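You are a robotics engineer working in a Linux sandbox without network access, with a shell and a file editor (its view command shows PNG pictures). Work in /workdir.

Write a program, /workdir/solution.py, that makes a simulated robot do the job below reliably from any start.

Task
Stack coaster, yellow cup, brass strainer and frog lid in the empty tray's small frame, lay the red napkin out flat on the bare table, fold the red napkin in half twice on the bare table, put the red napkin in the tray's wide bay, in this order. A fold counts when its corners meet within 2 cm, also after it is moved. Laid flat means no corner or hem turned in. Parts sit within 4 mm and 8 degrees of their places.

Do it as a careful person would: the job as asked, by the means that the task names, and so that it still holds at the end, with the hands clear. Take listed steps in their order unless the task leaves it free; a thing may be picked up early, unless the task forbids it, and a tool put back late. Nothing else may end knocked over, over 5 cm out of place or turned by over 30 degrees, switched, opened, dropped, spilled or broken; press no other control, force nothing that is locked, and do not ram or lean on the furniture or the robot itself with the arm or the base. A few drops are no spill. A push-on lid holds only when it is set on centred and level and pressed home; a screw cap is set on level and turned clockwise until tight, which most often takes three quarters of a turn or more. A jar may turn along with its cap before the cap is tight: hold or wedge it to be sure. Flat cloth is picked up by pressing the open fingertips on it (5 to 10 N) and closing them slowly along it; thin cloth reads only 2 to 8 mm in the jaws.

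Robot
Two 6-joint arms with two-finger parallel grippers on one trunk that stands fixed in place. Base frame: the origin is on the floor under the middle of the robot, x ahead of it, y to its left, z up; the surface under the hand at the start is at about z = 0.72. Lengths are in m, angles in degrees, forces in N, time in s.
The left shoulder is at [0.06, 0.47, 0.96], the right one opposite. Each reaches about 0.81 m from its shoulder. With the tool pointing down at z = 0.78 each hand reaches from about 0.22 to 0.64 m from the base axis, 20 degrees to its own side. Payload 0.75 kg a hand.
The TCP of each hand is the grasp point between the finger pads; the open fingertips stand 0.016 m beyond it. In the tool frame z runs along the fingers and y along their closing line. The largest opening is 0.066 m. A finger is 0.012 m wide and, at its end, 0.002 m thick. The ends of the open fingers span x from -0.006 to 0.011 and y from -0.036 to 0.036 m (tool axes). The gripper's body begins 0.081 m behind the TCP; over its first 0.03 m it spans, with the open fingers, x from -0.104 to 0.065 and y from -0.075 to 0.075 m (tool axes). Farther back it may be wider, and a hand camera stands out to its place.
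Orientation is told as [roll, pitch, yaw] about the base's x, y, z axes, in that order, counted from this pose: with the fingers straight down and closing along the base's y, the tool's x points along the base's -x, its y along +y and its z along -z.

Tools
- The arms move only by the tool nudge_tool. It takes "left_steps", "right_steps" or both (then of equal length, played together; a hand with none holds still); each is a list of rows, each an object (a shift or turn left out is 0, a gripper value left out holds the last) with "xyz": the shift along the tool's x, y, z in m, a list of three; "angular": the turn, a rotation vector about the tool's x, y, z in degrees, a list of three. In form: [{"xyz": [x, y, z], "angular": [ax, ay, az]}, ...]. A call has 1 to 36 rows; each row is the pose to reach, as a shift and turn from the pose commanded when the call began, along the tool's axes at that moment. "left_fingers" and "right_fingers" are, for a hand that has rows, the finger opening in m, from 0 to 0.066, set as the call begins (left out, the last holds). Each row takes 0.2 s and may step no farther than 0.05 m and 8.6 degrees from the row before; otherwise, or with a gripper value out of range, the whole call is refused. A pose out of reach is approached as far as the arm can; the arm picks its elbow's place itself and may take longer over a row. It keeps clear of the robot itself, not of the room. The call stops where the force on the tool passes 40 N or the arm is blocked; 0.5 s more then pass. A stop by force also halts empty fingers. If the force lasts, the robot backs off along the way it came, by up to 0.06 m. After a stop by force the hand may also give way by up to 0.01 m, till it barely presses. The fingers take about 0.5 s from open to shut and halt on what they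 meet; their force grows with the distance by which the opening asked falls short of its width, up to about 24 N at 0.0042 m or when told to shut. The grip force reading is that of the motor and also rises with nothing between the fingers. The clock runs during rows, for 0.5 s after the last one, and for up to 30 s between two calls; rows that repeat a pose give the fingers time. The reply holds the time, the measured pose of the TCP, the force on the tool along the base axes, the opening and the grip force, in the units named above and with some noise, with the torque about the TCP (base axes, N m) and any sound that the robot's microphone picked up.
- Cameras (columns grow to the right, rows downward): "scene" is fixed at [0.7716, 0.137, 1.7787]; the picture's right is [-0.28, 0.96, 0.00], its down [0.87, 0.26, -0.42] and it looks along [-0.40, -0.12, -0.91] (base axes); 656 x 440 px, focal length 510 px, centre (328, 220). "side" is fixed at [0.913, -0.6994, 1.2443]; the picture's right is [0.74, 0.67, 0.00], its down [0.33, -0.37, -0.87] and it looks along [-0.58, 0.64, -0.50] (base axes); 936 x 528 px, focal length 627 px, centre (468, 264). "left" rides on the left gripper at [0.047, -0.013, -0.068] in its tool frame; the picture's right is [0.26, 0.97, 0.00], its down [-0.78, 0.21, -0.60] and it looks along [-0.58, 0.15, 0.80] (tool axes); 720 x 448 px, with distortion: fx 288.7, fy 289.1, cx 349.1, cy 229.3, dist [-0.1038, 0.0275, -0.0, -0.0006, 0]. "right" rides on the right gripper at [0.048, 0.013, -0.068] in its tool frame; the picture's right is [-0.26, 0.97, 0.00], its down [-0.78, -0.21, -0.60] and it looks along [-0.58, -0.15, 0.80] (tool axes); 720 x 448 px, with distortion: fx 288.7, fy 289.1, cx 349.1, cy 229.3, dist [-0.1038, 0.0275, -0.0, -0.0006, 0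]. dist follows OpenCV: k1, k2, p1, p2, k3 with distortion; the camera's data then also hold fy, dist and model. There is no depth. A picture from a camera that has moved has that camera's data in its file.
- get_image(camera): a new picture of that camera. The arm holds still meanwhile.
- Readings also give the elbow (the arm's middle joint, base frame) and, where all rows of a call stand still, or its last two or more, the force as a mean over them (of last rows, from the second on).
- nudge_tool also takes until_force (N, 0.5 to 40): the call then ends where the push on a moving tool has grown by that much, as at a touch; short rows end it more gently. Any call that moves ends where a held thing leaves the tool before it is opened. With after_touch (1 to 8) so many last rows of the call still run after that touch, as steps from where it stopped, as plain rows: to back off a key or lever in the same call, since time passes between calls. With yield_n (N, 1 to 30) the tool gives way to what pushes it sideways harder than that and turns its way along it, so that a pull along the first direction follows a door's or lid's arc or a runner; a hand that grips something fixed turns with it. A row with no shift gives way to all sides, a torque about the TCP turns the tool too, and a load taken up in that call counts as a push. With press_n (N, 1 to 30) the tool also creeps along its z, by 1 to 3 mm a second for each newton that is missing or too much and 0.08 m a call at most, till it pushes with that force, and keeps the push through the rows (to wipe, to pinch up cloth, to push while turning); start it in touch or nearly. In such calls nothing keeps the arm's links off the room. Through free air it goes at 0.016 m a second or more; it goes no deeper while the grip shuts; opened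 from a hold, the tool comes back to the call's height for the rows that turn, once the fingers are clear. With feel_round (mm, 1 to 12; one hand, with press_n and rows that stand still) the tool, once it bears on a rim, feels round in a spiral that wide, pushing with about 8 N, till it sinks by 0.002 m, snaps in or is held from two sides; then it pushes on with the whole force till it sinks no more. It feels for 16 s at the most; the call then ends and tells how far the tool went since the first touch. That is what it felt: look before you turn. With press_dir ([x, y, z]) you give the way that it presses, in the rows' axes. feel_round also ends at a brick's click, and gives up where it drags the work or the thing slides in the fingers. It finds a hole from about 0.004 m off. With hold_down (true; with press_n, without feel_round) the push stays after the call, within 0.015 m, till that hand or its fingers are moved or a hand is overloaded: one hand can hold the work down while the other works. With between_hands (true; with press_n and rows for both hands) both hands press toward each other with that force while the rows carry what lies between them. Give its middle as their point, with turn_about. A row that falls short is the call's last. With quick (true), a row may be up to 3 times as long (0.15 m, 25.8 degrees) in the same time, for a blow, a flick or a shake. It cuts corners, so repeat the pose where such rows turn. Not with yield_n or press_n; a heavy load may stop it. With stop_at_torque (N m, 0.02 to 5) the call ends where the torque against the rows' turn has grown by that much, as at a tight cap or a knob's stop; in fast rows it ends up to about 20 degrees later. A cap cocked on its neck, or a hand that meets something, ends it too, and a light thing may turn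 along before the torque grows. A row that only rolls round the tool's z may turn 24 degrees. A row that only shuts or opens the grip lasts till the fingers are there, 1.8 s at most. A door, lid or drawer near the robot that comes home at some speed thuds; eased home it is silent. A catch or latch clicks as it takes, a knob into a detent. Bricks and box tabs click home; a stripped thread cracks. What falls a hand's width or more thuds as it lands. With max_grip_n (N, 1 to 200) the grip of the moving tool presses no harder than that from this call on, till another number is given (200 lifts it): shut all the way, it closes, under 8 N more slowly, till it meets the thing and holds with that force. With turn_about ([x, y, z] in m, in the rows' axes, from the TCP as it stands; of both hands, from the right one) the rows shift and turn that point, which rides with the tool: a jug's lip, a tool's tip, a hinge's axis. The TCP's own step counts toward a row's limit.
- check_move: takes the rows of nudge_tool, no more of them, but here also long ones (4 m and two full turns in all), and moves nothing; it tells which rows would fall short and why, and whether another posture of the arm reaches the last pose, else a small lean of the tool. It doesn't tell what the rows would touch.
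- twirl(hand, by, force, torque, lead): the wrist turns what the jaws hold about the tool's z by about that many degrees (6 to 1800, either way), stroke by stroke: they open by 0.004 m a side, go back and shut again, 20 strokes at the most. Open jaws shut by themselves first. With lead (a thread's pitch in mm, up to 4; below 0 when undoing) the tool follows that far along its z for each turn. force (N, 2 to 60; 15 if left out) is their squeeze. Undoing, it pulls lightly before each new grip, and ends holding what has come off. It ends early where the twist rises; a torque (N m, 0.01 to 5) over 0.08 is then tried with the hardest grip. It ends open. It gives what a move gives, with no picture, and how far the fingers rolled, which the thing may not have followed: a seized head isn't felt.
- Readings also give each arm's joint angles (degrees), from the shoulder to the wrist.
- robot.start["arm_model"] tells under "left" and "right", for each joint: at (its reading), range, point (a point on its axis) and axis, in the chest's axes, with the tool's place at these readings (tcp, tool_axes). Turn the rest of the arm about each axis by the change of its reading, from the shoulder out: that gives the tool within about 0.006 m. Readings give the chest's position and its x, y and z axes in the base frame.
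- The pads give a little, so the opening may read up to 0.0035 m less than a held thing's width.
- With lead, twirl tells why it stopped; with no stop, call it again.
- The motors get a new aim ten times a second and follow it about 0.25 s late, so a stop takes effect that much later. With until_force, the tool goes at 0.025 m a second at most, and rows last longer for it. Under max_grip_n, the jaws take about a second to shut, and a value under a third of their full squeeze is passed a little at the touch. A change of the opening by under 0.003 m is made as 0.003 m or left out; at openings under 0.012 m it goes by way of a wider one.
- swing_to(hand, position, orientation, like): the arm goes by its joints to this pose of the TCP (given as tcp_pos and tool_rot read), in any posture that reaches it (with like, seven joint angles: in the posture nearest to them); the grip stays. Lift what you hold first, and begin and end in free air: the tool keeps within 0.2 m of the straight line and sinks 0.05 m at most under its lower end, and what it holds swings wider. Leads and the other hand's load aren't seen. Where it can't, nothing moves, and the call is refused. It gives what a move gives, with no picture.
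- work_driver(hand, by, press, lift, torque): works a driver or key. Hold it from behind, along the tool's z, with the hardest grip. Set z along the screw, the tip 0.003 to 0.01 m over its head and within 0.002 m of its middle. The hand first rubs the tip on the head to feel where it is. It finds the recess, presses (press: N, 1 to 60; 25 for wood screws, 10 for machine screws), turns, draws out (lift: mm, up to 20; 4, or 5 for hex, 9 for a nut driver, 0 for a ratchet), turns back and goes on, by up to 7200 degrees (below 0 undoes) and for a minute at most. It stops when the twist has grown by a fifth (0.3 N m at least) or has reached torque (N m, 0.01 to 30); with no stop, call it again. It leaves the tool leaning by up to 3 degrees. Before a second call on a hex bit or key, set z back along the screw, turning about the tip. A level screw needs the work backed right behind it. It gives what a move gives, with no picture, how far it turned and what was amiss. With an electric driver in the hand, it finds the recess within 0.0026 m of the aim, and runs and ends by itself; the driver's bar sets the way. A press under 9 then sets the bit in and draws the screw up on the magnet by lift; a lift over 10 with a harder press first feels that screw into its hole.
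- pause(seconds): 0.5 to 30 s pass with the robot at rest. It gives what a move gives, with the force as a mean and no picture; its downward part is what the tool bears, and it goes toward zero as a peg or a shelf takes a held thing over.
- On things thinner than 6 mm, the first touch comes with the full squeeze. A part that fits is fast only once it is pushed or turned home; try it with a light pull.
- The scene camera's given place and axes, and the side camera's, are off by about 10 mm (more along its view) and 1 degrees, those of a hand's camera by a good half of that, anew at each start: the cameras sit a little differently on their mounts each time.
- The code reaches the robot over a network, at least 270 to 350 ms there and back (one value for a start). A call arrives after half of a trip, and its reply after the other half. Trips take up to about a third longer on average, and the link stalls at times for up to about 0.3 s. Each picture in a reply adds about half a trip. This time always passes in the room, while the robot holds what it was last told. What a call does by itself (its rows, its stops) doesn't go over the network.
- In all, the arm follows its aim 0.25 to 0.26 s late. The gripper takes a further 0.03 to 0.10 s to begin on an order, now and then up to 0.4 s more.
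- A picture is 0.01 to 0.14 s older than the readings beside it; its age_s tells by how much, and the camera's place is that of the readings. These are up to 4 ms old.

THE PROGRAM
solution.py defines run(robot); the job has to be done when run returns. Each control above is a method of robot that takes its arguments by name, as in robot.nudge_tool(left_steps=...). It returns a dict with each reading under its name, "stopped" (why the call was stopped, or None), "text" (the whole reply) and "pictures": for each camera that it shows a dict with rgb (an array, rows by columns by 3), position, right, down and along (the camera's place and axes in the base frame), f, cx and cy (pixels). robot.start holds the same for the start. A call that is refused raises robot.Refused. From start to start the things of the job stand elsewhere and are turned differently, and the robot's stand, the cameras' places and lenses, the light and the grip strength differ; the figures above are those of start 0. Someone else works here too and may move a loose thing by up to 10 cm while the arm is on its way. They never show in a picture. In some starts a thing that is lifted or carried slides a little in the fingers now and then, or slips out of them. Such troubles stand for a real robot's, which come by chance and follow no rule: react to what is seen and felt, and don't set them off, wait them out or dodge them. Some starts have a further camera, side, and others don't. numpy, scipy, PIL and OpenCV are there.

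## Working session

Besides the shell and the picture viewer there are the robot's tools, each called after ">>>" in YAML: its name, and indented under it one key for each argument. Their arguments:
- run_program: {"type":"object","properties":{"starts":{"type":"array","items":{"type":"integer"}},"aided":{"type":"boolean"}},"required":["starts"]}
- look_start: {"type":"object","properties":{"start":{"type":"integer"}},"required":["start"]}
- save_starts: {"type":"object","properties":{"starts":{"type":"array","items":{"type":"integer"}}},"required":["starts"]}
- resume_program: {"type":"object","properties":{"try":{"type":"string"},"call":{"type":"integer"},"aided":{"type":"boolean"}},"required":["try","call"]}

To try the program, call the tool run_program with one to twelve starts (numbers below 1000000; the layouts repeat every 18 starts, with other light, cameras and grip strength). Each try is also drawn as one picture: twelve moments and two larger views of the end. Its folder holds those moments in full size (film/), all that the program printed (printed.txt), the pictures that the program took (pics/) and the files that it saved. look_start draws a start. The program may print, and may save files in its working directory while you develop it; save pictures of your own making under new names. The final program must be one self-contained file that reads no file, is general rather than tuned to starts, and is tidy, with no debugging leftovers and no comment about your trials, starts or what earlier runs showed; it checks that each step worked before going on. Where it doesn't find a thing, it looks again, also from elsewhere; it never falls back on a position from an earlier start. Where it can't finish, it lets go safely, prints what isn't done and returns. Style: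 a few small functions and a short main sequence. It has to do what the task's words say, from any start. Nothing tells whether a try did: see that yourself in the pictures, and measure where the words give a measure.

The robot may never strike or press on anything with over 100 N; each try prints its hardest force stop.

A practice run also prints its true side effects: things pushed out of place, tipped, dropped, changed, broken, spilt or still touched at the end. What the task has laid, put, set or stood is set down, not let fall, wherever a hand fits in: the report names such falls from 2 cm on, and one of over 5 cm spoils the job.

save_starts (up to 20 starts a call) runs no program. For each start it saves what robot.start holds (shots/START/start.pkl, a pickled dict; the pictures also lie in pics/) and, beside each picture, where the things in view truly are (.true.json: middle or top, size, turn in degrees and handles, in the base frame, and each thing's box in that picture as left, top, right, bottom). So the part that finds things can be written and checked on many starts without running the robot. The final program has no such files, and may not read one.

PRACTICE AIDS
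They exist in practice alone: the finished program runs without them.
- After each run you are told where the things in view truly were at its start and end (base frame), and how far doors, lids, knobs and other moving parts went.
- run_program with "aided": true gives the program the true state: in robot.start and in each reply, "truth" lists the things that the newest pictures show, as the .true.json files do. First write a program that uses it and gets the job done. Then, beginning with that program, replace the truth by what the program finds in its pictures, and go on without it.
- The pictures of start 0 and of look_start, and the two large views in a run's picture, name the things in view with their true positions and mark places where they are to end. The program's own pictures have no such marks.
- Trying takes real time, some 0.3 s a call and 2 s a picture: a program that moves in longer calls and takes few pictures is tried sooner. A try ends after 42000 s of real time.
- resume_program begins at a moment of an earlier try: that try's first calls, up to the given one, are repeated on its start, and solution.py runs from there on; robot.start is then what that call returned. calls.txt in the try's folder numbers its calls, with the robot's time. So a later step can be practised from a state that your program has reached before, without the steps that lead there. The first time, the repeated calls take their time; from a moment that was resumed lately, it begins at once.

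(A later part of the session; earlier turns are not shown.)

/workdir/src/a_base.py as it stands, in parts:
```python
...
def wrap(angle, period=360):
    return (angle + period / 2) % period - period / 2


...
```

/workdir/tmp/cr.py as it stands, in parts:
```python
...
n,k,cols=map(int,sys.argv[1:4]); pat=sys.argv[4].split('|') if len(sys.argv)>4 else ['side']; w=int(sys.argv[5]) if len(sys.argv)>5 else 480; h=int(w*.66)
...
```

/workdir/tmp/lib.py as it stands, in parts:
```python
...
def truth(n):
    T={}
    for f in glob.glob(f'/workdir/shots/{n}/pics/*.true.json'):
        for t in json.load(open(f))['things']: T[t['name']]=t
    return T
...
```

```bash
cd /workdir && cat src/c_vision.py; cat dev/hooks.py; cat build.sh r.sh tmp/lib.py
```

```text
# ---------------------------------------------------------------- pictures

class Stand:
    """The scene camera's mount: its shift and turn from the given place."""

    SPREAD = np.array([.015] * 3 + [.025] * 3)
    side = "scene"

    def __init__(self):
        self.error, self.wood = np.zeros(6), None


class View:
    """One picture, and the way between its pixels and the base frame."""

    def __init__(self, picture, mount, others=()):
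        self.rgb, self.mount = np.asarray(picture["rgb"]), mount
        axes = np.array([picture["right"], picture["down"], picture["along"]]).T
        self.given = frame(Rotation.from_matrix(axes).as_matrix(), picture["position"])
        self.lens = np.array([[picture["f"], 0, picture["cx"]],
                              [0, picture.get("fy", picture["f"]), picture["cy"]], [0, 0, 1.0]])
        self.warp = np.array(picture.get("dist", np.zeros(5)), float)
        self.clear = np.ones(self.rgb.shape[:2], np.float32)
        if isinstance(mount, Arm):
            self.joints, self.width = mount.joints, mount.width
            self.given = np.linalg.inv(mount.read) @ self.given
        self.known = None
        self.mask_arms(others)
        soft = cv2.GaussianBlur(self.rgb.astype(np.float32), (0, 0), 0.7)
        logs = np.log(soft + 8)
        self.warmth = (soft[..., 0] - soft[..., 2]) / (soft.sum(2) + 10)
        self.tints = np.dstack([logs[..., 0] - logs[..., 1], logs[..., 1] - logs[..., 2], np.log(soft.mean(2) + 8)])
        if mount.wood is None:
            tints, seen = self.from_above(grid([.36, -.4], [.7, .3], .005), wood=0)
            bright = tints[seen][tints[seen][:, 2] > np.percentile(tints[seen][:, 2], 40)]
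            mount.wood = np.median(bright, 0)

    @property
    def pose(self):
        """The camera's pose, with the errors of what it is mounted on as now known."""
        error = self.mount.error
        if self.known is None or (self.known[0] != error).any():
            self.carrier = self.mount.true_pose(self.joints, error) if isinstance(self.mount, Arm) else np.eye(4)
            self.known = error.copy(), self.carrier @ nudged(self.given, error[-6:])
        return self.known[1]

    def mask_arms(self, others):
        """Marks the pixels that the camera's own fingers or the other arms may cover."""
        eye = self.pose[:3, 3]
        if isinstance(self.mount, Arm):
            for side in (-1, 1):
                outline = [(x, side * (self.width / 2 + y), -back) for back, x0, x1, y1 in FINGER
                           for x in (x0, x1) for y in (-.002, y1)]
                pixels = self.project(apply(self.carrier, outline)).astype(np.int32)
                cv2.fillConvexPoly(self.clear, cv2.convexHull(pixels), 0)
        for arm in others:
            for ball, radius in zip(*arm.outline()):
                if (ball - eye) @ self.pose[:3, 2] > 0.5 * norm(ball - eye):
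                    size = self.lens[0, 0] * (radius + 0.003) / ((ball - eye) @ self.pose[:3, 2])
                    cv2.circle(self.clear, self.project(ball).astype(int).tolist(), int(size), 0, -1)

    def project(self, points):
        """Pixels of points; those far outside the field of view stay far outside."""
        seen = (np.asarray(points) - self.pose[:3, 3]) @ self.pose[:3, :3]
        depth = np.maximum(seen[..., 2], 1e-3)
        x, y = seen[..., 0] / depth, seen[..., 1] / depth
        k1, k2, p1, p2, k3 = self.warp
        r = np.minimum(x * x + y * y, 4)
        gain = 1 + r * (k1 + r * (k2 + r * k3))
        u = x * gain + 2 * p1 * x * y + p2 * (r + 2 * x * x)
        v = y * gain + 2 * p2 * x * y + p1 * (r + 2 * y * y)
        return np.stack([u, v], -1) * self.lens[[0, 1], [0, 1]] + self.lens[:2, 2]

    def rays(self, pixels):
        pixels = np.asarray(pixels, float).reshape(-1, 1, 2)
        flat = cv2.undistortPointsIter(pixels, self.lens, self.warp, None, None, (3, 30, 1e-9))[:, 0]
        return unit(np.c_[flat, np.ones(len(flat))] @ self.pose[:3, :3].T)

    def ground(self, pixels, height=0.0):
        """Where the pixels' rays meet a level plane this high over the table."""
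        rays, eye = self.rays(pixels), self.pose[:3, 3]
        return eye + rays * ((TABLE + height - eye[2]) / np.minimum(rays[:, 2], -1e-3))[:, None]

    def from_above(self, points, wood=None):
        """The tints at a grid of points, less those of the table's wood, and which points are in sight.

        Tints are the logs of red over green, of green over blue and of the brightness.
        """
        pixels = self.project(points)
        return sample(self.tints, pixels) - (self.mount.wood if wood is None else wood), sample(self.clear, pixels) > .99


# A finger's outline: distance from its tip, extent along the tool's x, thickness.
FINGER = ((-.002, -.008, .008, .004), (.02, -.011, .016, .014), (.045, -.018, .024, .03), (.07, -.024, .027, .035))


def sample(image, pixels):
    pixels = np.clip(pixels, -9, 9999).astype(np.float32)
    return cv2.remap(image, pixels[..., 0], pixels[..., 1], cv2.INTER_LINEAR)


def grid(low, high, cell, height=0.0):
    x, y = np.meshgrid(np.arange(low[0], high[0], cell), np.arange(low[1], high[1], cell), indexing="ij")
    return np.dstack([x, y, np.full(x.shape, TABLE + height)])


def adjust(terms, unknowns, scale, rounds=3):
    """Robust least squares on the errors of the unknowns. A term is a function and what it depends on."""
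    slots = [(holder, k) for holder in unknowns for k in np.flatnonzero(holder.SPREAD)]
    spread = np.array([holder.SPREAD[k] for holder, k in slots])
    for _ in range(rounds):
        normal, slope = np.eye(len(slots)), np.array([holder.error[k] for holder, k in slots]) / spread
        for misses, *holders in terms:
            base, columns = misses(), []
            used = [i for i, (holder, _) in enumerate(slots) if holder in holders]
            for i in used:
                holder, k = slots[i]
                holder.error[k] += 1e-3 * spread[i]
                columns.append((misses() - base) / 1e-3)
                holder.error[k] -= 1e-3 * spread[i]
            weighted = np.reshape(columns, (len(used), len(base))) / (scale ** 2 + base ** 2) / 4
            normal[np.ix_(used, used)] += weighted @ np.reshape(columns, weighted.shape).T
            slope[used] += weighted @ base
        for (holder, k), step in zip(slots, np.linalg.solve(normal, slope) * spread):
            holder.error[k] -= step


# ---------------------------------------------------------------- things of known shape

class Thing:
    """A thing of the job: its outline, its colour and where it is thought to be."""

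    LYING = np.array([.03, .03, 0, 0, 0, .2])

    def __init__(self, name, rings, colour, height):
        """rings: half length, half width, corner radius and height of its sections, in mm."""
        self.name, self.colour, self.height = name, colour, height
        self.half = np.max(rings, 0)[:2] / 1000
        self.corner = max(ring[2] for ring in rings) / 1000
        self.round = self.corner >= self.half.max()
        angles = np.radians(np.concatenate([np.linspace(0, 90, 9) + 90 * k for k in range(4)]))
        signs = np.repeat([[1, 1], [-1, 1], [-1, -1], [1, -1]], 9, 0)
        self.hull = np.vstack([np.c_[signs * [a - r, b - r] + r * np.c_[np.cos(angles), np.sin(angles)], [z] * 36]
                               for a, b, r, z in rings]) / 1000
        self.put(np.eye(4))

    def put(self, pose, spread=LYING):
        self.seat, self.error = pose, np.zeros(6)
        self.SPREAD = spread * [1, 1, 1, 1, 1, not self.round]

    @property
    def pose(self):
        return nudged(self.seat, self.error)

    @property
    def place(self):
        return self.pose[:3, 3]

    @property
    def yaw(self):
        return heading(self.pose[:3, 0])

    def spot(self, view, low, high, cell=0.003):
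        """The best match of its colour and outline in an area: the pose and a score up to 1."""
        rim = self.half.max() * 1.5
        points = grid(np.array(low[:2]) - rim, np.array(high[:2]) + rim, cell, self.height)
        tints, seen = view.from_above(points)
        likeness = np.clip(self.colour(*np.moveaxis(tints, -1, 0)), 0, 1).astype(np.float32) * seen
        reach = np.arange(-int(rim / cell), int(rim / cell) + 1) * cell
        offsets, edge = np.dstack(np.meshgrid(reach, reach, indexing="ij")), len(reach) // 2
        best = (None, -1)
        for yaw in [0] if self.round else np.arange(-45, 45 if self.half[0] == self.half[1] else 135, 6):
            beyond = np.abs(offsets @ level([0, 0, 0], yaw)[:2, :2]) - self.half + self.corner
            out = norm(np.maximum(beyond, 0)) - self.corner
            inner, outer = (out <= 0).astype(np.float32), ((out > .004) & (out < .013)).astype(np.float32)
            inside, around, shown = (cv2.filter2D(image, -1, part / part.sum())[edge:-edge, edge:-edge] for image, part
                                     in ((likeness, inner), (likeness, outer), (seen.astype(np.float32), outer)))
            score = inside - around - (1 - shown) / 2
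            at = np.unravel_index(score.argmax(), score.shape)
            if score[at] > best[1]:
                best = level(at_height(points[edge:, edge:][at], 0), yaw), score[at]
        return best

    def edges(self, view, reach):
        """A term that tells how far its outline lies from the edges seen within reach pixels, and their share."""
        away = apply(self.pose, self.hull) - view.pose[:3, 3]
        corners = self.hull[cv2.convexHull((away[:, :2] / -away[:, 2:] * 1000).astype(np.float32), returnPoints=False)[:, 0]]
        sides = np.roll(corners, -1, 0) - corners
        run = np.r_[0, np.cumsum(norm(sides))]
        marks = np.linspace(0, run[-1], 48 if self.half.max() < .05 else 120, endpoint=False)
        index = np.searchsorted(run, marks, "right") - 1
        points = corners[index] + unit(sides[index]) * (marks - run[index])[:, None]
        pixels = view.project(apply(self.pose, points))
        outward = unit(view.project(apply(self.pose, points + unit(sides[index]) * 1e-4)) - pixels) @ [[0, 1], [-1, 0]]
        steps = np.arange(-reach, reach + 0.1, 0.5)
        lines = pixels[:, None] + outward[:, None] * steps[:, None]
        image = -view.tints[..., 2] / 6 if self is COASTER else view.warmth
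        fall = -ndimage.gaussian_filter1d(sample(image, lines), 2, order=1) * (sample(view.clear, lines) > .99)
        peak = np.argmax(fall * np.exp(-0.5 * (steps / reach) ** 2), 1).clip(1, len(steps) - 2)
        before, top, after = (fall[np.arange(len(peak)), peak + k] for k in (-1, 0, 1))
        offset = steps[peak] + 0.25 * np.clip((before - after) / np.minimum(before - 2 * top + after, -1e-9), -1, 1)
        shown = sample(view.clear, lines[:, ::max(1, len(steps) // 2)]).min(1) > .99
        good = shown & (top > 0.004)
        points, outward, found = points[good], outward[good], (pixels + outward * offset[:, None])[good]
        share = np.sum(good & (np.abs(offset) < 1.5)) / len(good)
        return (lambda: dot(view.project(apply(self.pose, points)) - found, outward), view.mount, self), share

    def fit(self, views, reaches=(16, 10, 6, 4, 3)):
        """Moves it onto its edges in the pictures. Tells the largest share of its outline that matches."""
        for reach in reaches:
            adjust([self.edges(view, reach)[0] for view in views], [self], max(reach / 5, 0.6), rounds=2)
        return max(self.edges(view, 4)[1] for view in views)


def band(value, low, high, soft):
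    return np.minimum(value - low, high - value) / soft + 0.5


TRAY = Thing("tray", [(95, 140, 8.5, 5), (95, 140, 8.5, 14), (92.6, 137.6, 8.5, 0)],
             lambda red, yellow, light: np.minimum(band(red, .09, .45, .08), band(yellow, .08, .6, .08)), .012)
DISH = Thing("dish", [(86, 86, 21, 19), (75, 75, 21, 0)],
             lambda red, yellow, light: np.maximum(red / .5, band(yellow, .12, .6, .1)), .02)
COASTER = Thing("coaster", [(39.5, 26.6, 1, 0), (39.5, 26.6, 1, 13)],
                lambda red, yellow, light: np.min([-light / .4, band(red, 0, .35, .08), (.15 - yellow) / .1], 0), .01)
CUP = Thing("cup", [(26, 26, 26, 49), (27.4, 27.4, 27.4, 46), (26.1, 26.1, 26.1, 18), (20, 20, 20, 9)],
            lambda red, yellow, light: np.minimum((yellow - .4) / .3, (red + .15) / .1), .035)
STRAINER = Thing("strainer", [(26.2, 26.2, 26.2, 31), (26.2, 26.2, 26.2, 24), (19, 19, 19, 0)],
                 lambda red, yellow, light: np.minimum(yellow / .3, (red + .15) / .1), .025)
LID = Thing("lid", [(26.4, 26.4, 26.4, 9.6), (26.4, 26.4, 26.4, 6)],
            lambda red, yellow, light: yellow / .5, .01)
PARTS = (COASTER, CUP, STRAINER, LID)
# ---- dev hooks
import re, pickle, os, time, builtins, traceback
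np.set_printoptions(precision=4,suppress=True,linewidth=200)
T0=time.time(); LOGF=open('dev.txt','w')
def log(*a):
    print(*a,file=LOGF); LOGF.flush()
class Spy:
    def __init__(s,robot):
        s.r=robot; s.start=robot.start; s.Refused=robot.Refused; s.n=0; s.T={}; s.last=robot.start; s.see(robot.start); s.pics=[]
    def see(s,r):
        for t in r.get('truth',[]) or []: s.T[t['name']]=t
    def nudge_tool(s,**k):
        s.n+=1; r=s.r.nudge_tool(**k); s.see(r); s.last=r
        hs=[h for h in ('left','right') if h+'_steps' in k]
        log(f"#{s.n} t={r['t']} rt={time.time()-T0:.0f}",len(k[hs[0]+'_steps']),{a:b for a,b in k.items() if 'steps' not in a},*[f"{h[0]}:{r[h+'_tcp_pos']}{r[h+'_tool_rot']} F{r[h+'_force']} w{r[h+'_grip_width']}" for h in hs],r['stopped'] or '',[l for l in r['text'].split('\n') if not re.match(r't:|(left|right)_(tcp_pos|tool_rot|force|torque|grip_width|grip_force|joint angles|elbow):|chest |stops so|\w+ joints allow',l)] or '')
        return r
    def get_image(s,**k):
        s.n+=1; r=s.r.get_image(**k); s.see(r); log(f'#{s.n} pic',k)
        s.pics.append((s.n,k['camera'],{a:b for a,b in s.last.items() if a not in('pictures','arm_model')},{a:b for a,b in r['pictures'][k['camera']].items() if a!='rgb'},r.get('truth')))
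        return r
    def __getattr__(s,a):
        def f(**k):
            s.n+=1; r=getattr(s.r,a)(**k); log(f'#{s.n}',a,r['text'][:300] if a=='check_move' else ''); return r
        return f
def load_cal(rig,run):
    for arm in rig.arms:
        p=pickle.load(open(f'/workdir/{run}/p2_{arm.side}.pkl','rb'))[0]
        arm.error=np.r_[p[:6],p[18:21],p[6:12]]
        arm.error[4]+=p[16]*0.0
def nap(R,*cams):
    for c in cams or ['scene']: R.get_image(camera=c)
    t=R.T['red napkin']; log('NAP',t['own_corners'],t['lies_open'],t['top_z']); return np.array(t['own_corners'])
JL=[]
_move=Rig.move
def _spy_move(self,*st,**k):
    pre={a:(a.joints.copy(),a.play.copy()) for a in st[0]}; ok=_move(self,*st,**k)
    for a,g in st[-1].items():
        log('   miss',a.side[0],((a.tip-g[:3,3])*1000).round(1))
        JL.append((a.side,pre[a],a.sent.copy(),a.play.copy(),a.joints.copy(),k,ok))
    pickle.dump(JL,open('joints.pkl','wb')); return ok
Rig.move=_spy_move
def devrig(robot,run='runs/003_start0',start=0):
    R=Spy(robot)
    if 'arm_model' not in R.start:
        log('no arm model'); R.start=dict(R.start); R.start['arm_model']=pickle.load(open(f'/workdir/shots/{start}/start.pkl','rb'))['arm_model']
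    rig=Rig(R)
    if run: load_cal(rig,run)
    import glob,json
    T={t['name']:t for f in glob.glob(f'/workdir/shots/{start}/pics/*.true.json') for t in json.load(open(f))['things']}
    t=np.array(T['guest tray']['centre']); d=T['bamboo dish']; room=rig.room
    room.put('tray',t,[.095,.14,.008]); room.put('stack',[t[0],t[1]-.0915,.775],[.026,.026,.055])
    room.put('dish',d['centre'],[.086,.086,.011],d['yaw']); room.put('crate',[t[0]+.115+.2,t[1]+.04+.2,.875],[.2,.2,.155])
    return R,rig
def diag(c,i):
    d=unit(unit((c[i-1]-c[i])*[1,1,0])+unit((c[(i+1)%4]-c[i])*[1,1,0])); return d
def sides(c): return (norm((c-np.roll(c,-1,0))[:,:2])*1000).round(), (norm((c-np.roll(c,2,0))[:2,:2])*1000).round()
def hview(R,arm): return View(R.get_image(camera=arm.side)['pictures'][arm.side],arm)
def redpts(v,h=.002):
    t=tints(v.rgb); m=((t[...,0]-t[...,1]>.22)&(v.rgb[...,0]>50)&(t[...,1]<.08)).astype(np.uint8); m=cv2.morphologyEx(m,cv2.MORPH_OPEN,np.ones((3,3)))
    cs=cv2.findContours(m,cv2.RETR_EXTERNAL,cv2.CHAIN_APPROX_NONE)[0]
    return v.ground(max(cs,key=cv2.contourArea)[:,0],h)
def popq():
    L=open('/workdir/dev/q.txt').read().strip().split('\n'); open('/workdir/dev/q.txt','w').write('\n'.join(L[1:])+'\n'); log('RES Q',L[0]); return eval(L[0])
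EDGE=.011; FLOOR={'left':.0005,'right':.005}
def cpose(p,yaw,lean):
    g=hand_pose(np.zeros(3),yaw,lean); return shifted(g,np.array(p)-apply(g,[EDGE,0,0]))
def spose(a,corner,yaw,lean,bite,z=0):
    for le in np.arange(lean,61,2.):
        inn=min(.017,.003/np.tan(np.radians(max(le,1))))
        g=cpose(at_height(np.array([corner[0],corner[1],0])+toward(yaw)*(bite-inn),FLOOR[a.side]+z),yaw,le)
        if norm(apply(g,[0,0,-.216])-a.shoulder)<.572: return g
    log('RES FAR',a.side,corner,yaw,z); return g
def up(G,z): return {a:shifted(g,UP*z) for a,g in G.items()}
def now(arms): return {a:a.pose for a in arms}
def dsweep(R,rig,G,w=.05,press=6,pic=False,**k):
    rig.move(up(G,.06),up(G,.02),grip=w); rig.move(up(G,-.001),speed=.05,free=False)
    for a,g in G.items():
        d0=(a.tip-g[:3,3])*1000
        rig.press(a,press,3); d1=(a.tip-g[:3,3])*1000
        if pic: R.get_image(camera=a.side)
        rig.press(a,press,2,0)
        log('RES sweep',a.side,d0.round(),d1.round(),((a.tip-g[:3,3])*1000).round(),'w',a.width)
        if pic: R.get_image(camera=a.side)
    return all(a.width>.0006 for a in G)
def pair(rig,mid,psi,half,z,lean,bite=.023,spread=45):
    """poses that put the held corners at mid +- half across heading psi"""
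    mid=np.array([mid[0],mid[1],0]); le=lean if np.ndim(lean) else (lean,lean)
    return {a:spose(a,mid+s*half*toward(psi+90),psi-s*spread,l,bite,z) for a,s,l in zip(rig.arms,(1,-1),le)}
def seecorner(R,a,guess,yaw,h=.004,r=.05):
    P=redpts(hview(R,a),h); P=P[norm((P-guess)[:,:2])<r]; p=P[np.argmin(P@toward(yaw))]; log('RES see',a.side,((p-guess)*1000).round()[:2]); return p
def scenepts(R):
    return redpts(View(R.get_image(camera='scene')['pictures']['scene'],Stand()))
def span(rig): return norm(rig.left.tip-rig.right.tip)
def rpose(a,p,yaw,lean):
    """nearest pose in reach"""
    best=None
    for dy in (0,10,-10,20,-20,30,-30,40,-40):
        for le in np.arange(lean,50,3.):
            g=hand_pose(p,yaw+dy,le)
            if norm(apply(g,[0,0,-.216])-a.shoulder)<.57:
                cost=abs(dy)+1.2*(le-lean)
                if best is None or cost<best[0]: best=(cost,g)
                break
    if best is None: log('RES FAR',a.side,p); return g
    return best[1]
def tips(rig,mid,psi,half,z,lean,spread=45):
    return {a:rpose(a,at_height(np.array([*mid[:2],0])+s*half*toward(psi+90),z+FLOOR[a.side]),psi-s*spread,lean) for a,s in zip(rig.arms,(1,-1))}
def spread4(c): return (max(norm(a-b) for a in c for b in c)*1000).round(), ((c-c.mean(0))*1000).round().tolist()
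def tilted(tip,yaw,to,tilt):
    """heading yaw, fingers tilted toward heading `to`"""
    return frame(turn(-toward(to+90)*np.radians(tilt))@hand_pose(tip,yaw)[:3,:3],tip)
def mm(v): return (np.asarray(v)*1000).round().astype(int).tolist()
def loc(v,psi): return mm(np.asarray(v)@level([0,0,0],psi)[:3,:3])
def show(P):
    z=P[:3,2]; return f"hd{heading(P[:3,1])-90:.0f} t{np.degrees(np.arccos(-z[2])):.0f}>{heading(z):.0f}"
_ease=Rig.ease
def _spy_ease(self,st,*a,**k):
    e,w=_ease(self,st,*a,**k); log('RES STRAIN' if w>.003 else '   ease',round(w*1000,1),[show(p) for p in e[-1].values()]); return e,w
Rig.ease=_spy_ease
def rolled(a,low,h,tilt,w,cam=1):
    """lower fingertip at low, pointing toward heading h"""
    v=toward(h)*np.cos(np.radians(tilt))+UP*np.sin(np.radians(tilt))
    return tilted(np.array(low)+v*(w/2+.002),h+90*cam,h,tilt)
#!/bin/sh
# usage: build.sh [dev main]; without argument: the final program
cd /workdir
if [ -n "$1" ]; then cat src/*.py dev/hooks.py "$@" > solution.py; else cat src/*.py > solution.py; fi
python3 -m py_compile solution.py && wc -l solution.py
#!/bin/sh
cd /workdir; for r in $(ls -d runs/* | tail -$1); do echo $r; grep -E "^RES|Error|Trouble|blocked|out of reach" $r/dev.txt $r/printed.txt -h | cut -c1-240; done; python3 tmp/cr.py "$@"
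import pickle,sys,json,glob,time
for f in sorted(glob.glob('/workdir/src/*.py')): exec(compile(open(f).read(),f,'exec'))
np.set_printoptions(precision=3,suppress=True,linewidth=200)
def truth(n):
    T={}
    for f in glob.glob(f'/workdir/shots/{n}/pics/*.true.json'):
        for t in json.load(open(f))['things']: T[t['name']]=t
    return T
def startof(n): return pickle.load(open(f'/workdir/shots/{n}/start.pkl','rb'))
def furnish(room,T):
    t=np.array(T['guest tray']['centre']); d=T['bamboo dish']
    room.put('tray',t,[.095,.14,.008]); room.put('stack',[t[0],t[1]-.0915,.775],[.026,.026,.055])
    room.put('dish',d['centre'],[.086,.086,.011],d['yaw']); room.put('crate',[t[0]+.115+.2,t[1]+.04+.2,.875],[.2,.2,.155])
```

```bash
cd /workdir && cat dev/x7.py; echo ------; cat dev/x1.py; ls runs/003_start0 runs/003_start0/pics | head -70; cat dev/fit1.py | head -40
```

```text
def grips(rig,mid,psi,half,z,lean=10,spread=45):
    return {a:hand_pose(at_height(np.array([*mid[:2],0])+s*half*toward(psi+90),z+FLOOR[a.side]),psi-s*spread,lean) for a,s in zip(rig.arms,(1,-1))}
def f1a(R,rig,mid=(.435,.10),psi1=-85,far=(.15,.10),**k):
    L,A=rig.arms; c=nap(R); psi=psi1
    if not dsweep(R,rig,{L:spose(L,c[1],-45,10,.023),A:spose(A,c[2],45,10,.023)}): raise Trouble
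    H=.121; rig.steer(grips(rig,[.32,0],0,.116,.04))
    mid=np.array([*mid,0]); P=lambda s,z:grips(rig,mid+toward(psi)*s,psi,H,z)
    rig.steer(grips(rig,[.33,0],0,H,.18),grips(rig,[.35,0],psi/6,H,.29),*[grips(rig,[.35+.07*f,.1*f*f],psi*f,H,.29) for f in (.33,.5,.67,.83)],P(-.06,.28),free=False)
    rig.steer(P(-.05,.245),P(0,.22),P(.09,.20),P(*far),speed=.1,free=False); nap(R,'side'); log('RES f1a',R.n)
def f1b(R,rig,over=0.002,lat=0,H=.121,arc=((.135,.105),(.095,.095),(.06,.073),(.033,.043)),**k):
    L,A=rig.arms; c=nap(R); mid=(c[0]+c[3])/2*[1,1,0]; psi=heading(c[0]-c[3])-90; mid=mid-toward(psi+90)*lat
    P=lambda s,z:grips(rig,mid+toward(psi)*s,psi,H,z)
    for s_,z in arc:
        rig.steer(P(s_-over,z),speed=.08,free=False)
    c2=nap(R); log('RES arc',loc(c2[0]-c[0],psi),loc(c2[3]-c[3],psi),c2[0],c2[3]); c=c2; mid=(c[0]+c[3])/2*[1,1,0]; psi=heading(c[0]-c[3])-90
    rig.steer(P(.014-over,.014),speed=.04,free=False)
    rig.stay(rig.arms,1,.045); rig.steer(up(now(rig.arms),.05),speed=.08); c=nap(R,'side')
    log('RES f1',R.n,'L',loc(c[1]-c[0],psi),'R',loc(c[2]-c[3],psi),sides(c)[0],c[0],c[3])
FIX=(0,4,4,4)
def k2a(R,rig,tilt=35,deep=.004,along=.018,wM=.03,lift=.04,hd=-50,tiltD=42,**k):
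    L,A=rig.arms; c=nap(R); D=c[3]*[1,1,0]; psi=heading(c[0]-c[3]); u=toward(psi); n=toward(psi+90); M=D-n*.135
    P=lambda d,z:rolled(A,at_height(M+u*along+n*d,FLOOR['right']+z),psi+90,tilt,wM,1)
    rig.steer(up(now(rig.arms),.06),give=FREE); rig.steer({A:hand_pose(at_height(M-n*.04,.13),psi+90,10)},give=FREE)
    rig.steer({L:rolled(L,at_height(D+n*.02,.09),psi+hd,tiltD,.03,-1),A:P(-.02,.06)},grip=wM,give=FREE)
    pts=redpts(hview(R,A),.004); q=(pts-D)@level([0,0,0],psi)[:3,:3]; edge=np.median(q[(q[:,0]>.015)&(q[:,0]<.04)&(q[:,1]<-.1),1]); end=np.median(q[(q[:,1]<edge+.03)&(q[:,1]>edge+.008)&(q[:,0]<.03),0])
    M=D+u*end+n*edge; log('RES M',mm([end,edge]),psi)
    rig.steer({A:P(-.012,.02)},{A:P(-.012,.001)},speed=.06,give=FIX); rig.settle({A:P(-.012,.001)},tries=1)
    rig.move({A:P(deep,.001)},speed=.04); R.get_image(camera='right'); rig.stay([A],1,0); c2=nap(R,'right'); log('RES pinch',A.width,'T-B',loc(c[2]-c[3],psi),loc(c2[2]-c2[3],psi))
    rig.move({A:shifted(A.pose,UP*lift+n*.006)},speed=.06); c2=nap(R,'left','side'); log('RES k2a',R.n,loc(c2[2]-D,psi),loc(c2[3]-D,psi),'tip',loc(A.tip-D,psi))
def k2b(R,rig,enter=.07,ins=.02,stop=.018,wD=.034,hd=-50,tiltD=42,**k):
    L,A=rig.arms; c=nap(R); D=c[3]*[1,1,0]; psi=heading(c[0]-c[3]); u=toward(psi); n=toward(psi+90)
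    P=lambda s,t,z=.001:rolled(L,at_height(D+u*s-n*t,FLOOR['left']+z),psi+hd,tiltD,wD,-1)
    rig.steer({L:P(-.02,enter-.02,.03)},{L:P(-.012,enter-.012)},grip=wD,speed=.08,give=FIX); R.get_image(camera='left')
    rig.steer({L:P(ins,enter)},speed=.05,give=FIX); R.get_image(camera='left')
    rig.steer({L:P(ins,stop+.015)},{L:P(ins-.006,stop)},speed=.04,give=FIX); c2=nap(R,'left'); log('RES slid',loc(c2[2]-D,psi),loc(c2[3]-D,psi))
    rig.stay([L],1,0); c2=nap(R,'left','side'); log('RES k2b',R.n,L.width,'in hand',loc(c2[2]-L.tip,psi),loc(c2[3]-L.tip,psi),'tips',loc(L.tip-D,psi),loc(A.tip-D,psi))
def findM(R,A,D,psi):
    pts=redpts(hview(R,A),.004); q=(pts-D)@level([0,0,0],psi)[:3,:3]; edge=np.median(q[(q[:,0]>.015)&(q[:,0]<.04)&(q[:,1]<-.1),1]); end=np.median(q[(q[:,1]<edge+.03)&(q[:,1]>edge+.008)&(q[:,0]<.03),0])
    log('RES M',mm([end,edge]),psi); return D+toward(psi)*end+toward(psi+90)*edge
def m2a(R,rig,tilt=35,deep=.009,along=.02,wM=.03,bite=.024,drag=.055,leanD=30,**k):
    L,A=rig.arms; c=nap(R); D=c[3]*[1,1,0]; psi=heading(c[0]-c[3]); u=toward(psi); n=toward(psi+90); M=D-n*.135
    P=lambda d,z:rolled(A,at_height(M+u*along+n*d,FLOOR['right']+z),psi+90,tilt,wM,1)
    G={L:spose(L,D,psi-45,leanD,bite)}
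    rig.steer(up(now(rig.arms),.06),give=FREE); rig.steer({A:hand_pose(at_height(M-n*.04,.13),psi+90,10)},give=FREE)
    rig.steer({L:up(G,.07)[L],A:P(-.02,.06)},grip=wM,give=FREE); M=findM(R,A,D,psi)
    rig.steer({A:P(-.012,.02)},{A:P(-.012,.001)},speed=.06,give=FIX); rig.settle({A:P(-.012,.001)},tries=1)
    rig.move({A:P(deep,.001)},speed=.04); rig.stay([A],1,0); R.get_image(camera='right'); log('RES pinch',A.width)
    dsweep(R,rig,G,.064); c=nap(R,'left'); log('RES tips T,B in hand',loc(c[2]-L.tip,psi),loc(c[3]-L.tip,psi),'tips',loc(L.tip-D,psi),loc(A.tip-D,psi))
    S=now(rig.arms); rig.steer(up(S,.025),{a:shifted(g,UP*.09-u*drag) for a,g in S.items()},speed=.08,free=False)
    c=nap(R,'side'); log('RES m2a',R.n,'free',c[0],c[1],'held',loc(c[2]-L.tip,psi),loc(c[3]-L.tip,psi),'tips',loc(L.tip-c[0],psi),loc(A.tip-c[0],psi))
def m2b(R,rig,psi=15,zrel=.022,short=.03,latL=-.012,span_=.10,pitch=30,op=.03,yawD=90,wipe=0,arc=((.19,.105,.2),(.135,.108,.5),(.095,.098,.7),(.062,.076,.87),(.04,.048,1)),**k):
    L,A=rig.arms; c=nap(R); T=(c[0]+c[1])/2*[1,1,0]; u=toward(psi); n=toward(psi+90)
    def P(s,z,f=1):
        return {L:hand_pose(at_height(T-u*s+n*latL,z),psi-45+yawD*f,30-(30+pitch)*f),
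                A:tilted(at_height(T-u*(s+.006)+n*(latL-span_),z+FLOOR['right']),psi+180-180*f,psi+90,35+15*np.sin(np.pi*f))}
    rig.steer(*[P(*a) for a in arc[:2]],speed=.08,free=False); nap(R,'side')
    rig.steer(*[P(*a) for a in arc[2:]],speed=.08,free=False); c2=nap(R,'side'); log('RES free moved',loc(c2[0]-c[0],psi)); T=(c2[0]+c2[1])/2*[1,1,0]
    rig.steer(P(short,zrel),speed=.04,free=False)
    c=nap(R,'side'); E=lambda c:[loc(c[i]-at_height(T,0),psi) for i in range(4)]; log('RES held',R.n,E(c),[show(a.pose) for a in rig.arms])
    rig.stay([A],1,.03); rig.steer({A:shifted(A.pose,-n*.025+UP*.025)},{A:hand_pose(at_height(T-n*.25-u*.1,.14),psi,0)},speed=.1,give=FREE); c=nap(R,'side'); log('RES M open',E(c))
    rig.stay([L],1,op); c=nap(R,'side'); log('RES open',E(c))
    rig.steer({L:shifted(L.pose,toward(psi+45)*.025+UP*.01)},speed=.06)
    rig.steer(up(now([L]),.06),speed=.08); c=nap(R,'left','side'); log('RES f2',R.n,E(c),spread4(c)[0])
def pat(R,rig,psi=15,inn=.012,**k):
    L,A=rig.arms; c=nap(R); T=c[3]*[1,1,0]-toward(psi+45)*inn; G=rig.ease([{L:hand_pose(at_height(T,.012),psi+45,0)}],HELD,0)[0][0]
    rig.steer(up(G,.04),grip=0.012); rig.move(G,speed=.05,free=False); rig.press(L,4,4); z=L.tip[2]; rig.steer(up(G,.07)); c=nap(R,'left','side'); log('RES pat',R.n,z,spread4(c))
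def ca(R,rig,psi=15,bite=.022,leanC=0,**k):
    L,A=rig.arms; c=nap(R); T=c.mean(0)*[1,1,0]; d=toward(psi+45); T=T+d*(max((c-T)@d)-.002)
    G=rig.ease([{L:hand_pose(at_height(T-d*bite,FLOOR['left']),psi+45,leanC)}],LEVEL,.064)[0][0]; log('RES pose',show(G[L]))
    dsweep(R,rig,G,.064); c=nap(R,'left'); log('RES in hand',[loc(p-L.tip,psi+45) for p in c])
    g=L.pose; rig.steer({L:shifted(g,UP*.04)},{L:shifted(g,UP*.13-d*.03)},{L:shifted(g,UP*.22-d*.07)},free=False); c=nap(R,'side'); log('RES hang',R.n,spread4(c)[0],L.width)
def cb(R,rig,zrel=.015,op=.04,**k):
    L,A=rig.arms; B=np.array([.385,.364,0]); d=toward(-45); P=lambda s,z,le=15:{L:hand_pose(at_height(B+d*(s-.095),z+.006),-45,le)}
    rig.steer({L:shifted(L.pose,UP*.09)},P(.06,.31),P(-.03,.22,0),free=False); nap(R,'side')
    rig.steer(P(-.02,.17,0),P(.02,.145),P(.08,.115),P(.135,.055,25),speed=.1,free=False); nap(R,'side'); rig.steer(P(.165,zrel,25),speed=.05,free=False); c=nap(R,'side'); log('RES held',spread4(c),show(L.pose))
    rig.stay([L],1,op); rig.steer(up(now([L]),.06),speed=.08); rig.steer(P(0,.15,0)); c=nap(R,'left','side'); log('RES bay',R.n,spread4(c),mm(c.mean(0)-B),R.T['red napkin'])
def run(robot):
    R,rig=devrig(robot); q=popq()
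    for s in q['do'].split(): globals()[s](R,rig,**q)
------
def run(robot):
    R=Spy(robot); rig=Rig(R); load_cal(rig,'runs/003_start0'); L=rig.left
    T=R.T; tray=np.array(T['guest tray']['centre']); spot=tray+[0,-.0915,0]
    z=0.006
    for name,gz,seat,lean in [('wooden coaster',.003,.006,15),('yellow guest cup',.025,.020,15),('brass strainer',.021,.046,0),('frog lid',.003,.071,0)]:
        R.get_image(camera='scene'); t=T[name]; c=np.array(t['centre'])
        yaw=wrap(t['yaw']+90,180) if 'coaster' in name else heading(c-L.shoulder)
        if 'coaster' in name and yaw>60: yaw-=180
        if 'coaster' in name: lean=0
        g=hand_pose(at_height(c,gz),yaw,lean)
        if 'coaster' in name:
            g=hand_pose(at_height(c,gz),74,0)
        rig.move({L:[shifted(g,UP*.13),shifted(g,UP*.06)]},grip=OPEN); rig.settle({L:shifted(g,UP*.06)}); R.get_image(camera='left')
        rig.move({L:[shifted(g,UP*.004)]},speed=.06); rig.settle({L:g}); log('at',L.tip-g[:3,3]); R.get_image(camera='left')
        rig.fingers([L],0,max_grip_n=15); R.get_image(camera='left')
        p=hand_pose(at_height(spot,gz+seat),0,lean)
        rig.move({L:[shifted(g,UP*.12),shifted(p,UP*.08),shifted(p,UP*.035)]},speed=.12); rig.settle({L:shifted(p,UP*.035)}); R.get_image(camera='left')
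        rig.move({L:[shifted(p,UP*.004)]},speed=.04); rig.settle({L:p},tries=2); log('at',L.tip-p[:3,3]); R.get_image(camera='left')
        rig.fingers([L],OPEN); rig.move({L:[shifted(p,UP*.06)]},speed=.08); R.get_image(camera='left'); log(T[name])
        rig.move({L:[shifted(p,UP*.12)]})
    rig.move({L:[hand_pose([.22,.35,.95])]}); R.get_image(camera='scene')
    pickle.dump((robot.start,R.pics),open('log.pkl','wb'))
runs/003_start0:
calls.txt
film
film.png
log.pkl
matches.pkl
p2_left.pkl
p2_right.pkl
p_left.pkl
p_right.pkl
pics
poses.pkl
printed.txt
solution.py

runs/003_start0/pics:
000_left.json
000_left.png
000_right.json
000_right.png
000_scene.json
000_scene.png
000_side.json
000_side.png
003_left.json
003_left.png
006_left.json
006_left.png
008_left.json
008_left.png
010_left.json
010_left.png
013_left.json
013_left.png
015_left.json
015_left.png
018_left.json
018_left.png
021_left.json
021_left.png
023_left.json
023_left.png
026_left.json
026_left.png
028_left.json
028_left.png
031_left.json
031_left.png
033_left.json
033_left.png
036_left.json
036_left.png
038_left.json
038_left.png
040_left.json
040_left.png
043_left.json
043_left.png
045_left.json
045_left.png
048_left.json
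048_left.png
050_left.json
050_left.png
053_left.json
053_left.png
055_scene.json
055_scene.png
057_right.json
057_right.png
import sys,pickle,time; sys.path.insert(0,'/workdir/dev'); sys.path.insert(0,'/workdir/tmp')
from fit0 import *
import copy
np.set_printoptions(precision=2,suppress=True,linewidth=220)
def load(run):
    start,L=pickle.load(open(run+'/log.pkl','rb'))
    T={t['name']:t for t in start['truth']}; V=[]
    masks={'scene':np.ones((440,656),bool)}
    for h in ['left','right']:
        m=np.sort([p['pictures'][c]['rgb'].max(2) for c,r,p in L if c==h],0)[-2]<85
        masks[h]=(cv2.dilate(m.astype(np.uint8),np.ones((9,9)))==0)
    for n,r,p in L:
        T.update({a['name']:a for a in p['truth']}); c=Cam(p['pictures'][n])
        v=dict(n=n,r=r,c=c,T=dict(T),t=p['truth'],mask=masks[n],ev=chroma(c.rgb),lum=np.log(gaussian_filter(c.rgb.astype(np.float32).mean(2),.7)+5))
        if n!='scene':
            k=Kin(start,n); q=np.array(r[n+'_joint angles'])[J]; tcp,R,P,A=k.fk(q,True)
            pts=np.vstack([(P[1]+P[2])/2,(P[2]+P[4])/2,(P[4]+tcp)/2]); ms=[.8,.6,.9]; first=[1,3,5]
            tau=np.array([sum(np.cross(pts[m]-P[j],[0,0,-9.8*ms[m]])@A[j] for m in range(3) if first[m]>=j) for j in range(6)])
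            v.update(q=q,P=P,A=A,tcp=tcp,R=R,tau=tau)
        V.append(v)
    return start,V
def armcam(v,p):
    # p: 6 offsets, 6 mount, 6 compliance, 6 base
    d=p[:6]+p[12:18]*v['tau']; R=np.eye(3); t=np.zeros(3)
    for i in range(6):
        Ri=rv(v['A'][i]*d[i]); t=t+R@(v['P'][i]-Ri@v['P'][i]); R=R@Ri
    Rb=rv(p[21:24]); t=Rb@(t-v['P'][1])+v['P'][1]+p[18:21]; R=Rb@R
    c=copy.copy(v['c']); Rt=R@v['R']
    c.o=R@c.o+t+Rt@p[6:9]; c.R=rv(Rt@p[9:12])@R@c.R
    return c,R@v['tcp']+t,R
def measure(v,c,reach,lines):
    PP=[];U=[];N=[];K=[]
    y=np.arange(-.7,.5,.01)
    for i,(S,T,line) in enumerate([(*outline(c,P),-1) for P in solids(v['T'].values())]+[(np.c_[y*0+a,y,y*0+.72],np.tile([0,1.,0],(len(y),1)),j) for j,a in enumerate(lines)]):
        z=(S-c.o)@c.R; keep=(z[:,2]>.03)&(np.abs(z[:,:2]).max(1)<1.6*z[:,2])&((z[:,2]<.6)|(v['n']=='scene')); S=S[keep];T=T[keep]
        if not len(S): continue
        u,n=normals(c,S,T)
        d,g=snap(v['lum'] if line>=0 else v['ev'],u,n,reach,v['mask'],line>=0); ok=g>(0.03 if line>=0 else 0.008)
        PP.append(S[ok]);U.append((u+n*d[:,None])[ok]);N.append(n[ok]);K.append(np.full(ok.sum(),line))
    return np.vstack(PP),np.vstack(U),np.vstack(N),np.concatenate(K)
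```

View /workdir/start0/pics/000_scene.png

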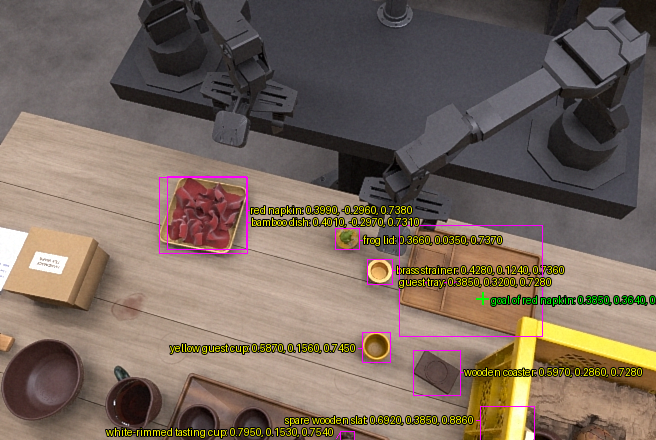

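View /workdir/start0/pics/000_side.png

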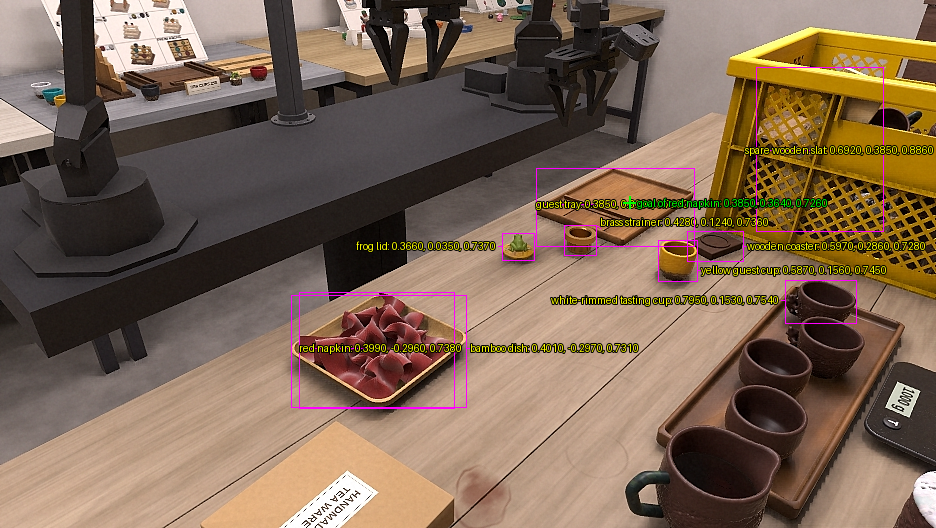

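```bash
cd /workdir && grep -E "^#" runs/042_start0/dev.txt | cut -c1-60 | sed -n '1p;$p'; grep -E "^#" runs/067_start0/dev.txt | cut -c1-60 | sed -n '1p;$p'; tail -3 runs/043_start0/calls.txt | cut -c1-200; cat tmp/mont.py tmp/cr.py tmp/zoom.py; python3 - <<'E'
exec(open('/workdir/tmp/lib.py').read())
for n in range(18):
    T=truth(n); t=np.array(T['guest tray']['centre'])
    print(n,t[:2],*[f"{k.split()[-1]}{np.round(np.array(T[k]['centre'])[:2],2)}" for k in ('wooden coaster','yellow guest cup','brass strainer','frog lid') if k in T], round(wrap(T['wooden coaster']['yaw']+90,180)), np.round(T['bamboo dish']['centre'][:2],2), round(T['bamboo dish']['yaw']))
print(list(truth(0)))
print(truth(0)['guest tray'])
E
```

```text
#1 t=160.8 rt=2 1 {'max_grip_n': 200, 'left_fingers': 0.05} 
#38 pic {'camera': 'side'}
#1 pic {'camera': 'scene'}
#31 pic {'camera': 'side'}
175 268.6 s nudge_tool
176 269.0 s get_image
177 269.5 s get_image
import sys,cv2,numpy as np,glob,os
def mont(files,out,cols=2,w=720):
    ims=[]
    for f in files:
        im=cv2.imread(f) if isinstance(f,str) else f
        h=int(w*448/720); s=min(w/im.shape[1],h/im.shape[0])
        im=cv2.resize(im,None,fx=s,fy=s,interpolation=cv2.INTER_AREA if s<1 else cv2.INTER_CUBIC)
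        c=np.zeros((h,w,3),np.uint8); c[:min(h,im.shape[0]),:min(w,im.shape[1])]=im[:h,:w]
        if isinstance(f,str): cv2.putText(c,os.path.basename(f)[:-4],(5,18),0,0.55,(0,255,0),2)
        ims.append(c)
    while len(ims)%cols: ims.append(ims[0]*0)
    cv2.imwrite(out,np.vstack([np.hstack(ims[i:i+cols]) for i in range(0,len(ims),cols)]))
if __name__=='__main__':
    mont(sys.argv[3:],'/workdir/tmp/v.png',int(sys.argv[1]),int(sys.argv[2]))
import sys,glob
from PIL import Image,ImageDraw
# cr.py NRUNS NPICS COLS [pattern] [width]: last pictures; side cropped to the work area
n,k,cols=map(int,sys.argv[1:4]); pat=sys.argv[4].split('|') if len(sys.argv)>4 else ['side']; w=int(sys.argv[5]) if len(sys.argv)>5 else 480; h=int(w*.66)
fs=[f for r in sorted(glob.glob('runs/*'))[-n:] for f in [f for f in sorted(glob.glob(r+'/pics/*.png'),key=lambda f:int(f.split('/')[-1].split('_')[0])) if any(p in f.split('/')[-1] for p in pat)][-k:]]
W=Image.new('RGB',(w*cols,h*((len(fs)+cols-1)//cols)))
for i,f in enumerate(fs):
    im=Image.open(f); im=im.crop((410,130,770,368)) if 'side' in f else im.crop((120,60,640,403)) if 'scene' not in f else im
    im=im.resize((w,h),Image.LANCZOS); ImageDraw.Draw(im).text((2,2),f[5:8]+' '+f.split('/')[-1][:-4],fill=(0,255,0)); W.paste(im,(w*(i%cols),h*(i//cols)))
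W.save('tmp/v.png')
import sys,cv2,numpy as np
def zoom(im,x0,y0,x1,y1,s,grid=20,gamma=1):
    c=cv2.resize(im[y0:y1,x0:x1],None,fx=s,fy=s,interpolation=cv2.INTER_CUBIC)
    if gamma!=1: c=(255*(c/255.)**gamma).astype(np.uint8)
    if grid:
      for x in range((x0//grid+1)*grid,x1,grid):
        X=int((x-x0+.5)*s); cv2.line(c,(X,0),(X,8),(0,255,0)); cv2.putText(c,str(x),(X-12,20),0,0.35,(0,255,0))
      for y in range((y0//grid+1)*grid,y1,grid):
        Y=int((y-y0+.5)*s); cv2.line(c,(0,Y),(8,Y),(0,255,0)); cv2.putText(c,str(y),(10,Y+4),0,0.35,(0,255,0))
    return c
if __name__=='__main__':
    a=sys.argv
    cv2.imwrite('/workdir/tmp/v.png',zoom(cv2.imread(a[1]),*map(int,a[2:6]),float(a[6]),gamma=float(a[7]) if len(a)>7 else 1))
0 [0.385 0.32 ] coaster[0.6  0.29] cup[0.59 0.16] strainer[0.43 0.12] lid[0.37 0.04] 74 [ 0.4 -0.3] -86
1 [0.385 0.32 ] coaster[0.57 0.3 ] cup[0.56 0.19] strainer[0.48 0.1 ] lid[0.37 0.11] 9 [ 0.41 -0.26] -77
2 [0.485 0.37 ] coaster[0.74 0.3 ] cup[0.67 0.17] strainer[0.49 0.06] lid[0.48 0.18] -38 [ 0.53 -0.27] -83
3 [0.435 0.37 ] coaster[0.63 0.33] cup[0.63 0.22] strainer[0.57 0.04] lid[0.45 0.1 ] 56 [ 0.47 -0.21] -82
4 [0.385 0.32 ] coaster[0.58 0.25] cup[0.6  0.14] strainer[0.51 0.09] lid[ 0.37 -0.01] 28 [ 0.43 -0.33] -101
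5 [0.385 0.42 ] coaster[0.54 0.36] cup[0.66 0.22] strainer[0.44 0.17] lid[0.33 0.22] -83 [ 0.42 -0.26] -97
6 [0.335 0.32 ] coaster[0.52 0.3 ] cup[0.52 0.06] strainer[0.36 0.11] lid[0.3  0.02] -14 [ 0.42 -0.28] -80Traceback (most recent call last):
  File "<stdin>", line 3, in <module>
KeyError: 'guest tray'
```

```bash
cd /workdir && python3 tmp/mont.py 4 480 runs/003_start0/pics/0{03,08,13,18,23,28,33,38,43,48,53}_left.png runs/003_start0/pics/055_scene.png
```

```text
(no output)
```

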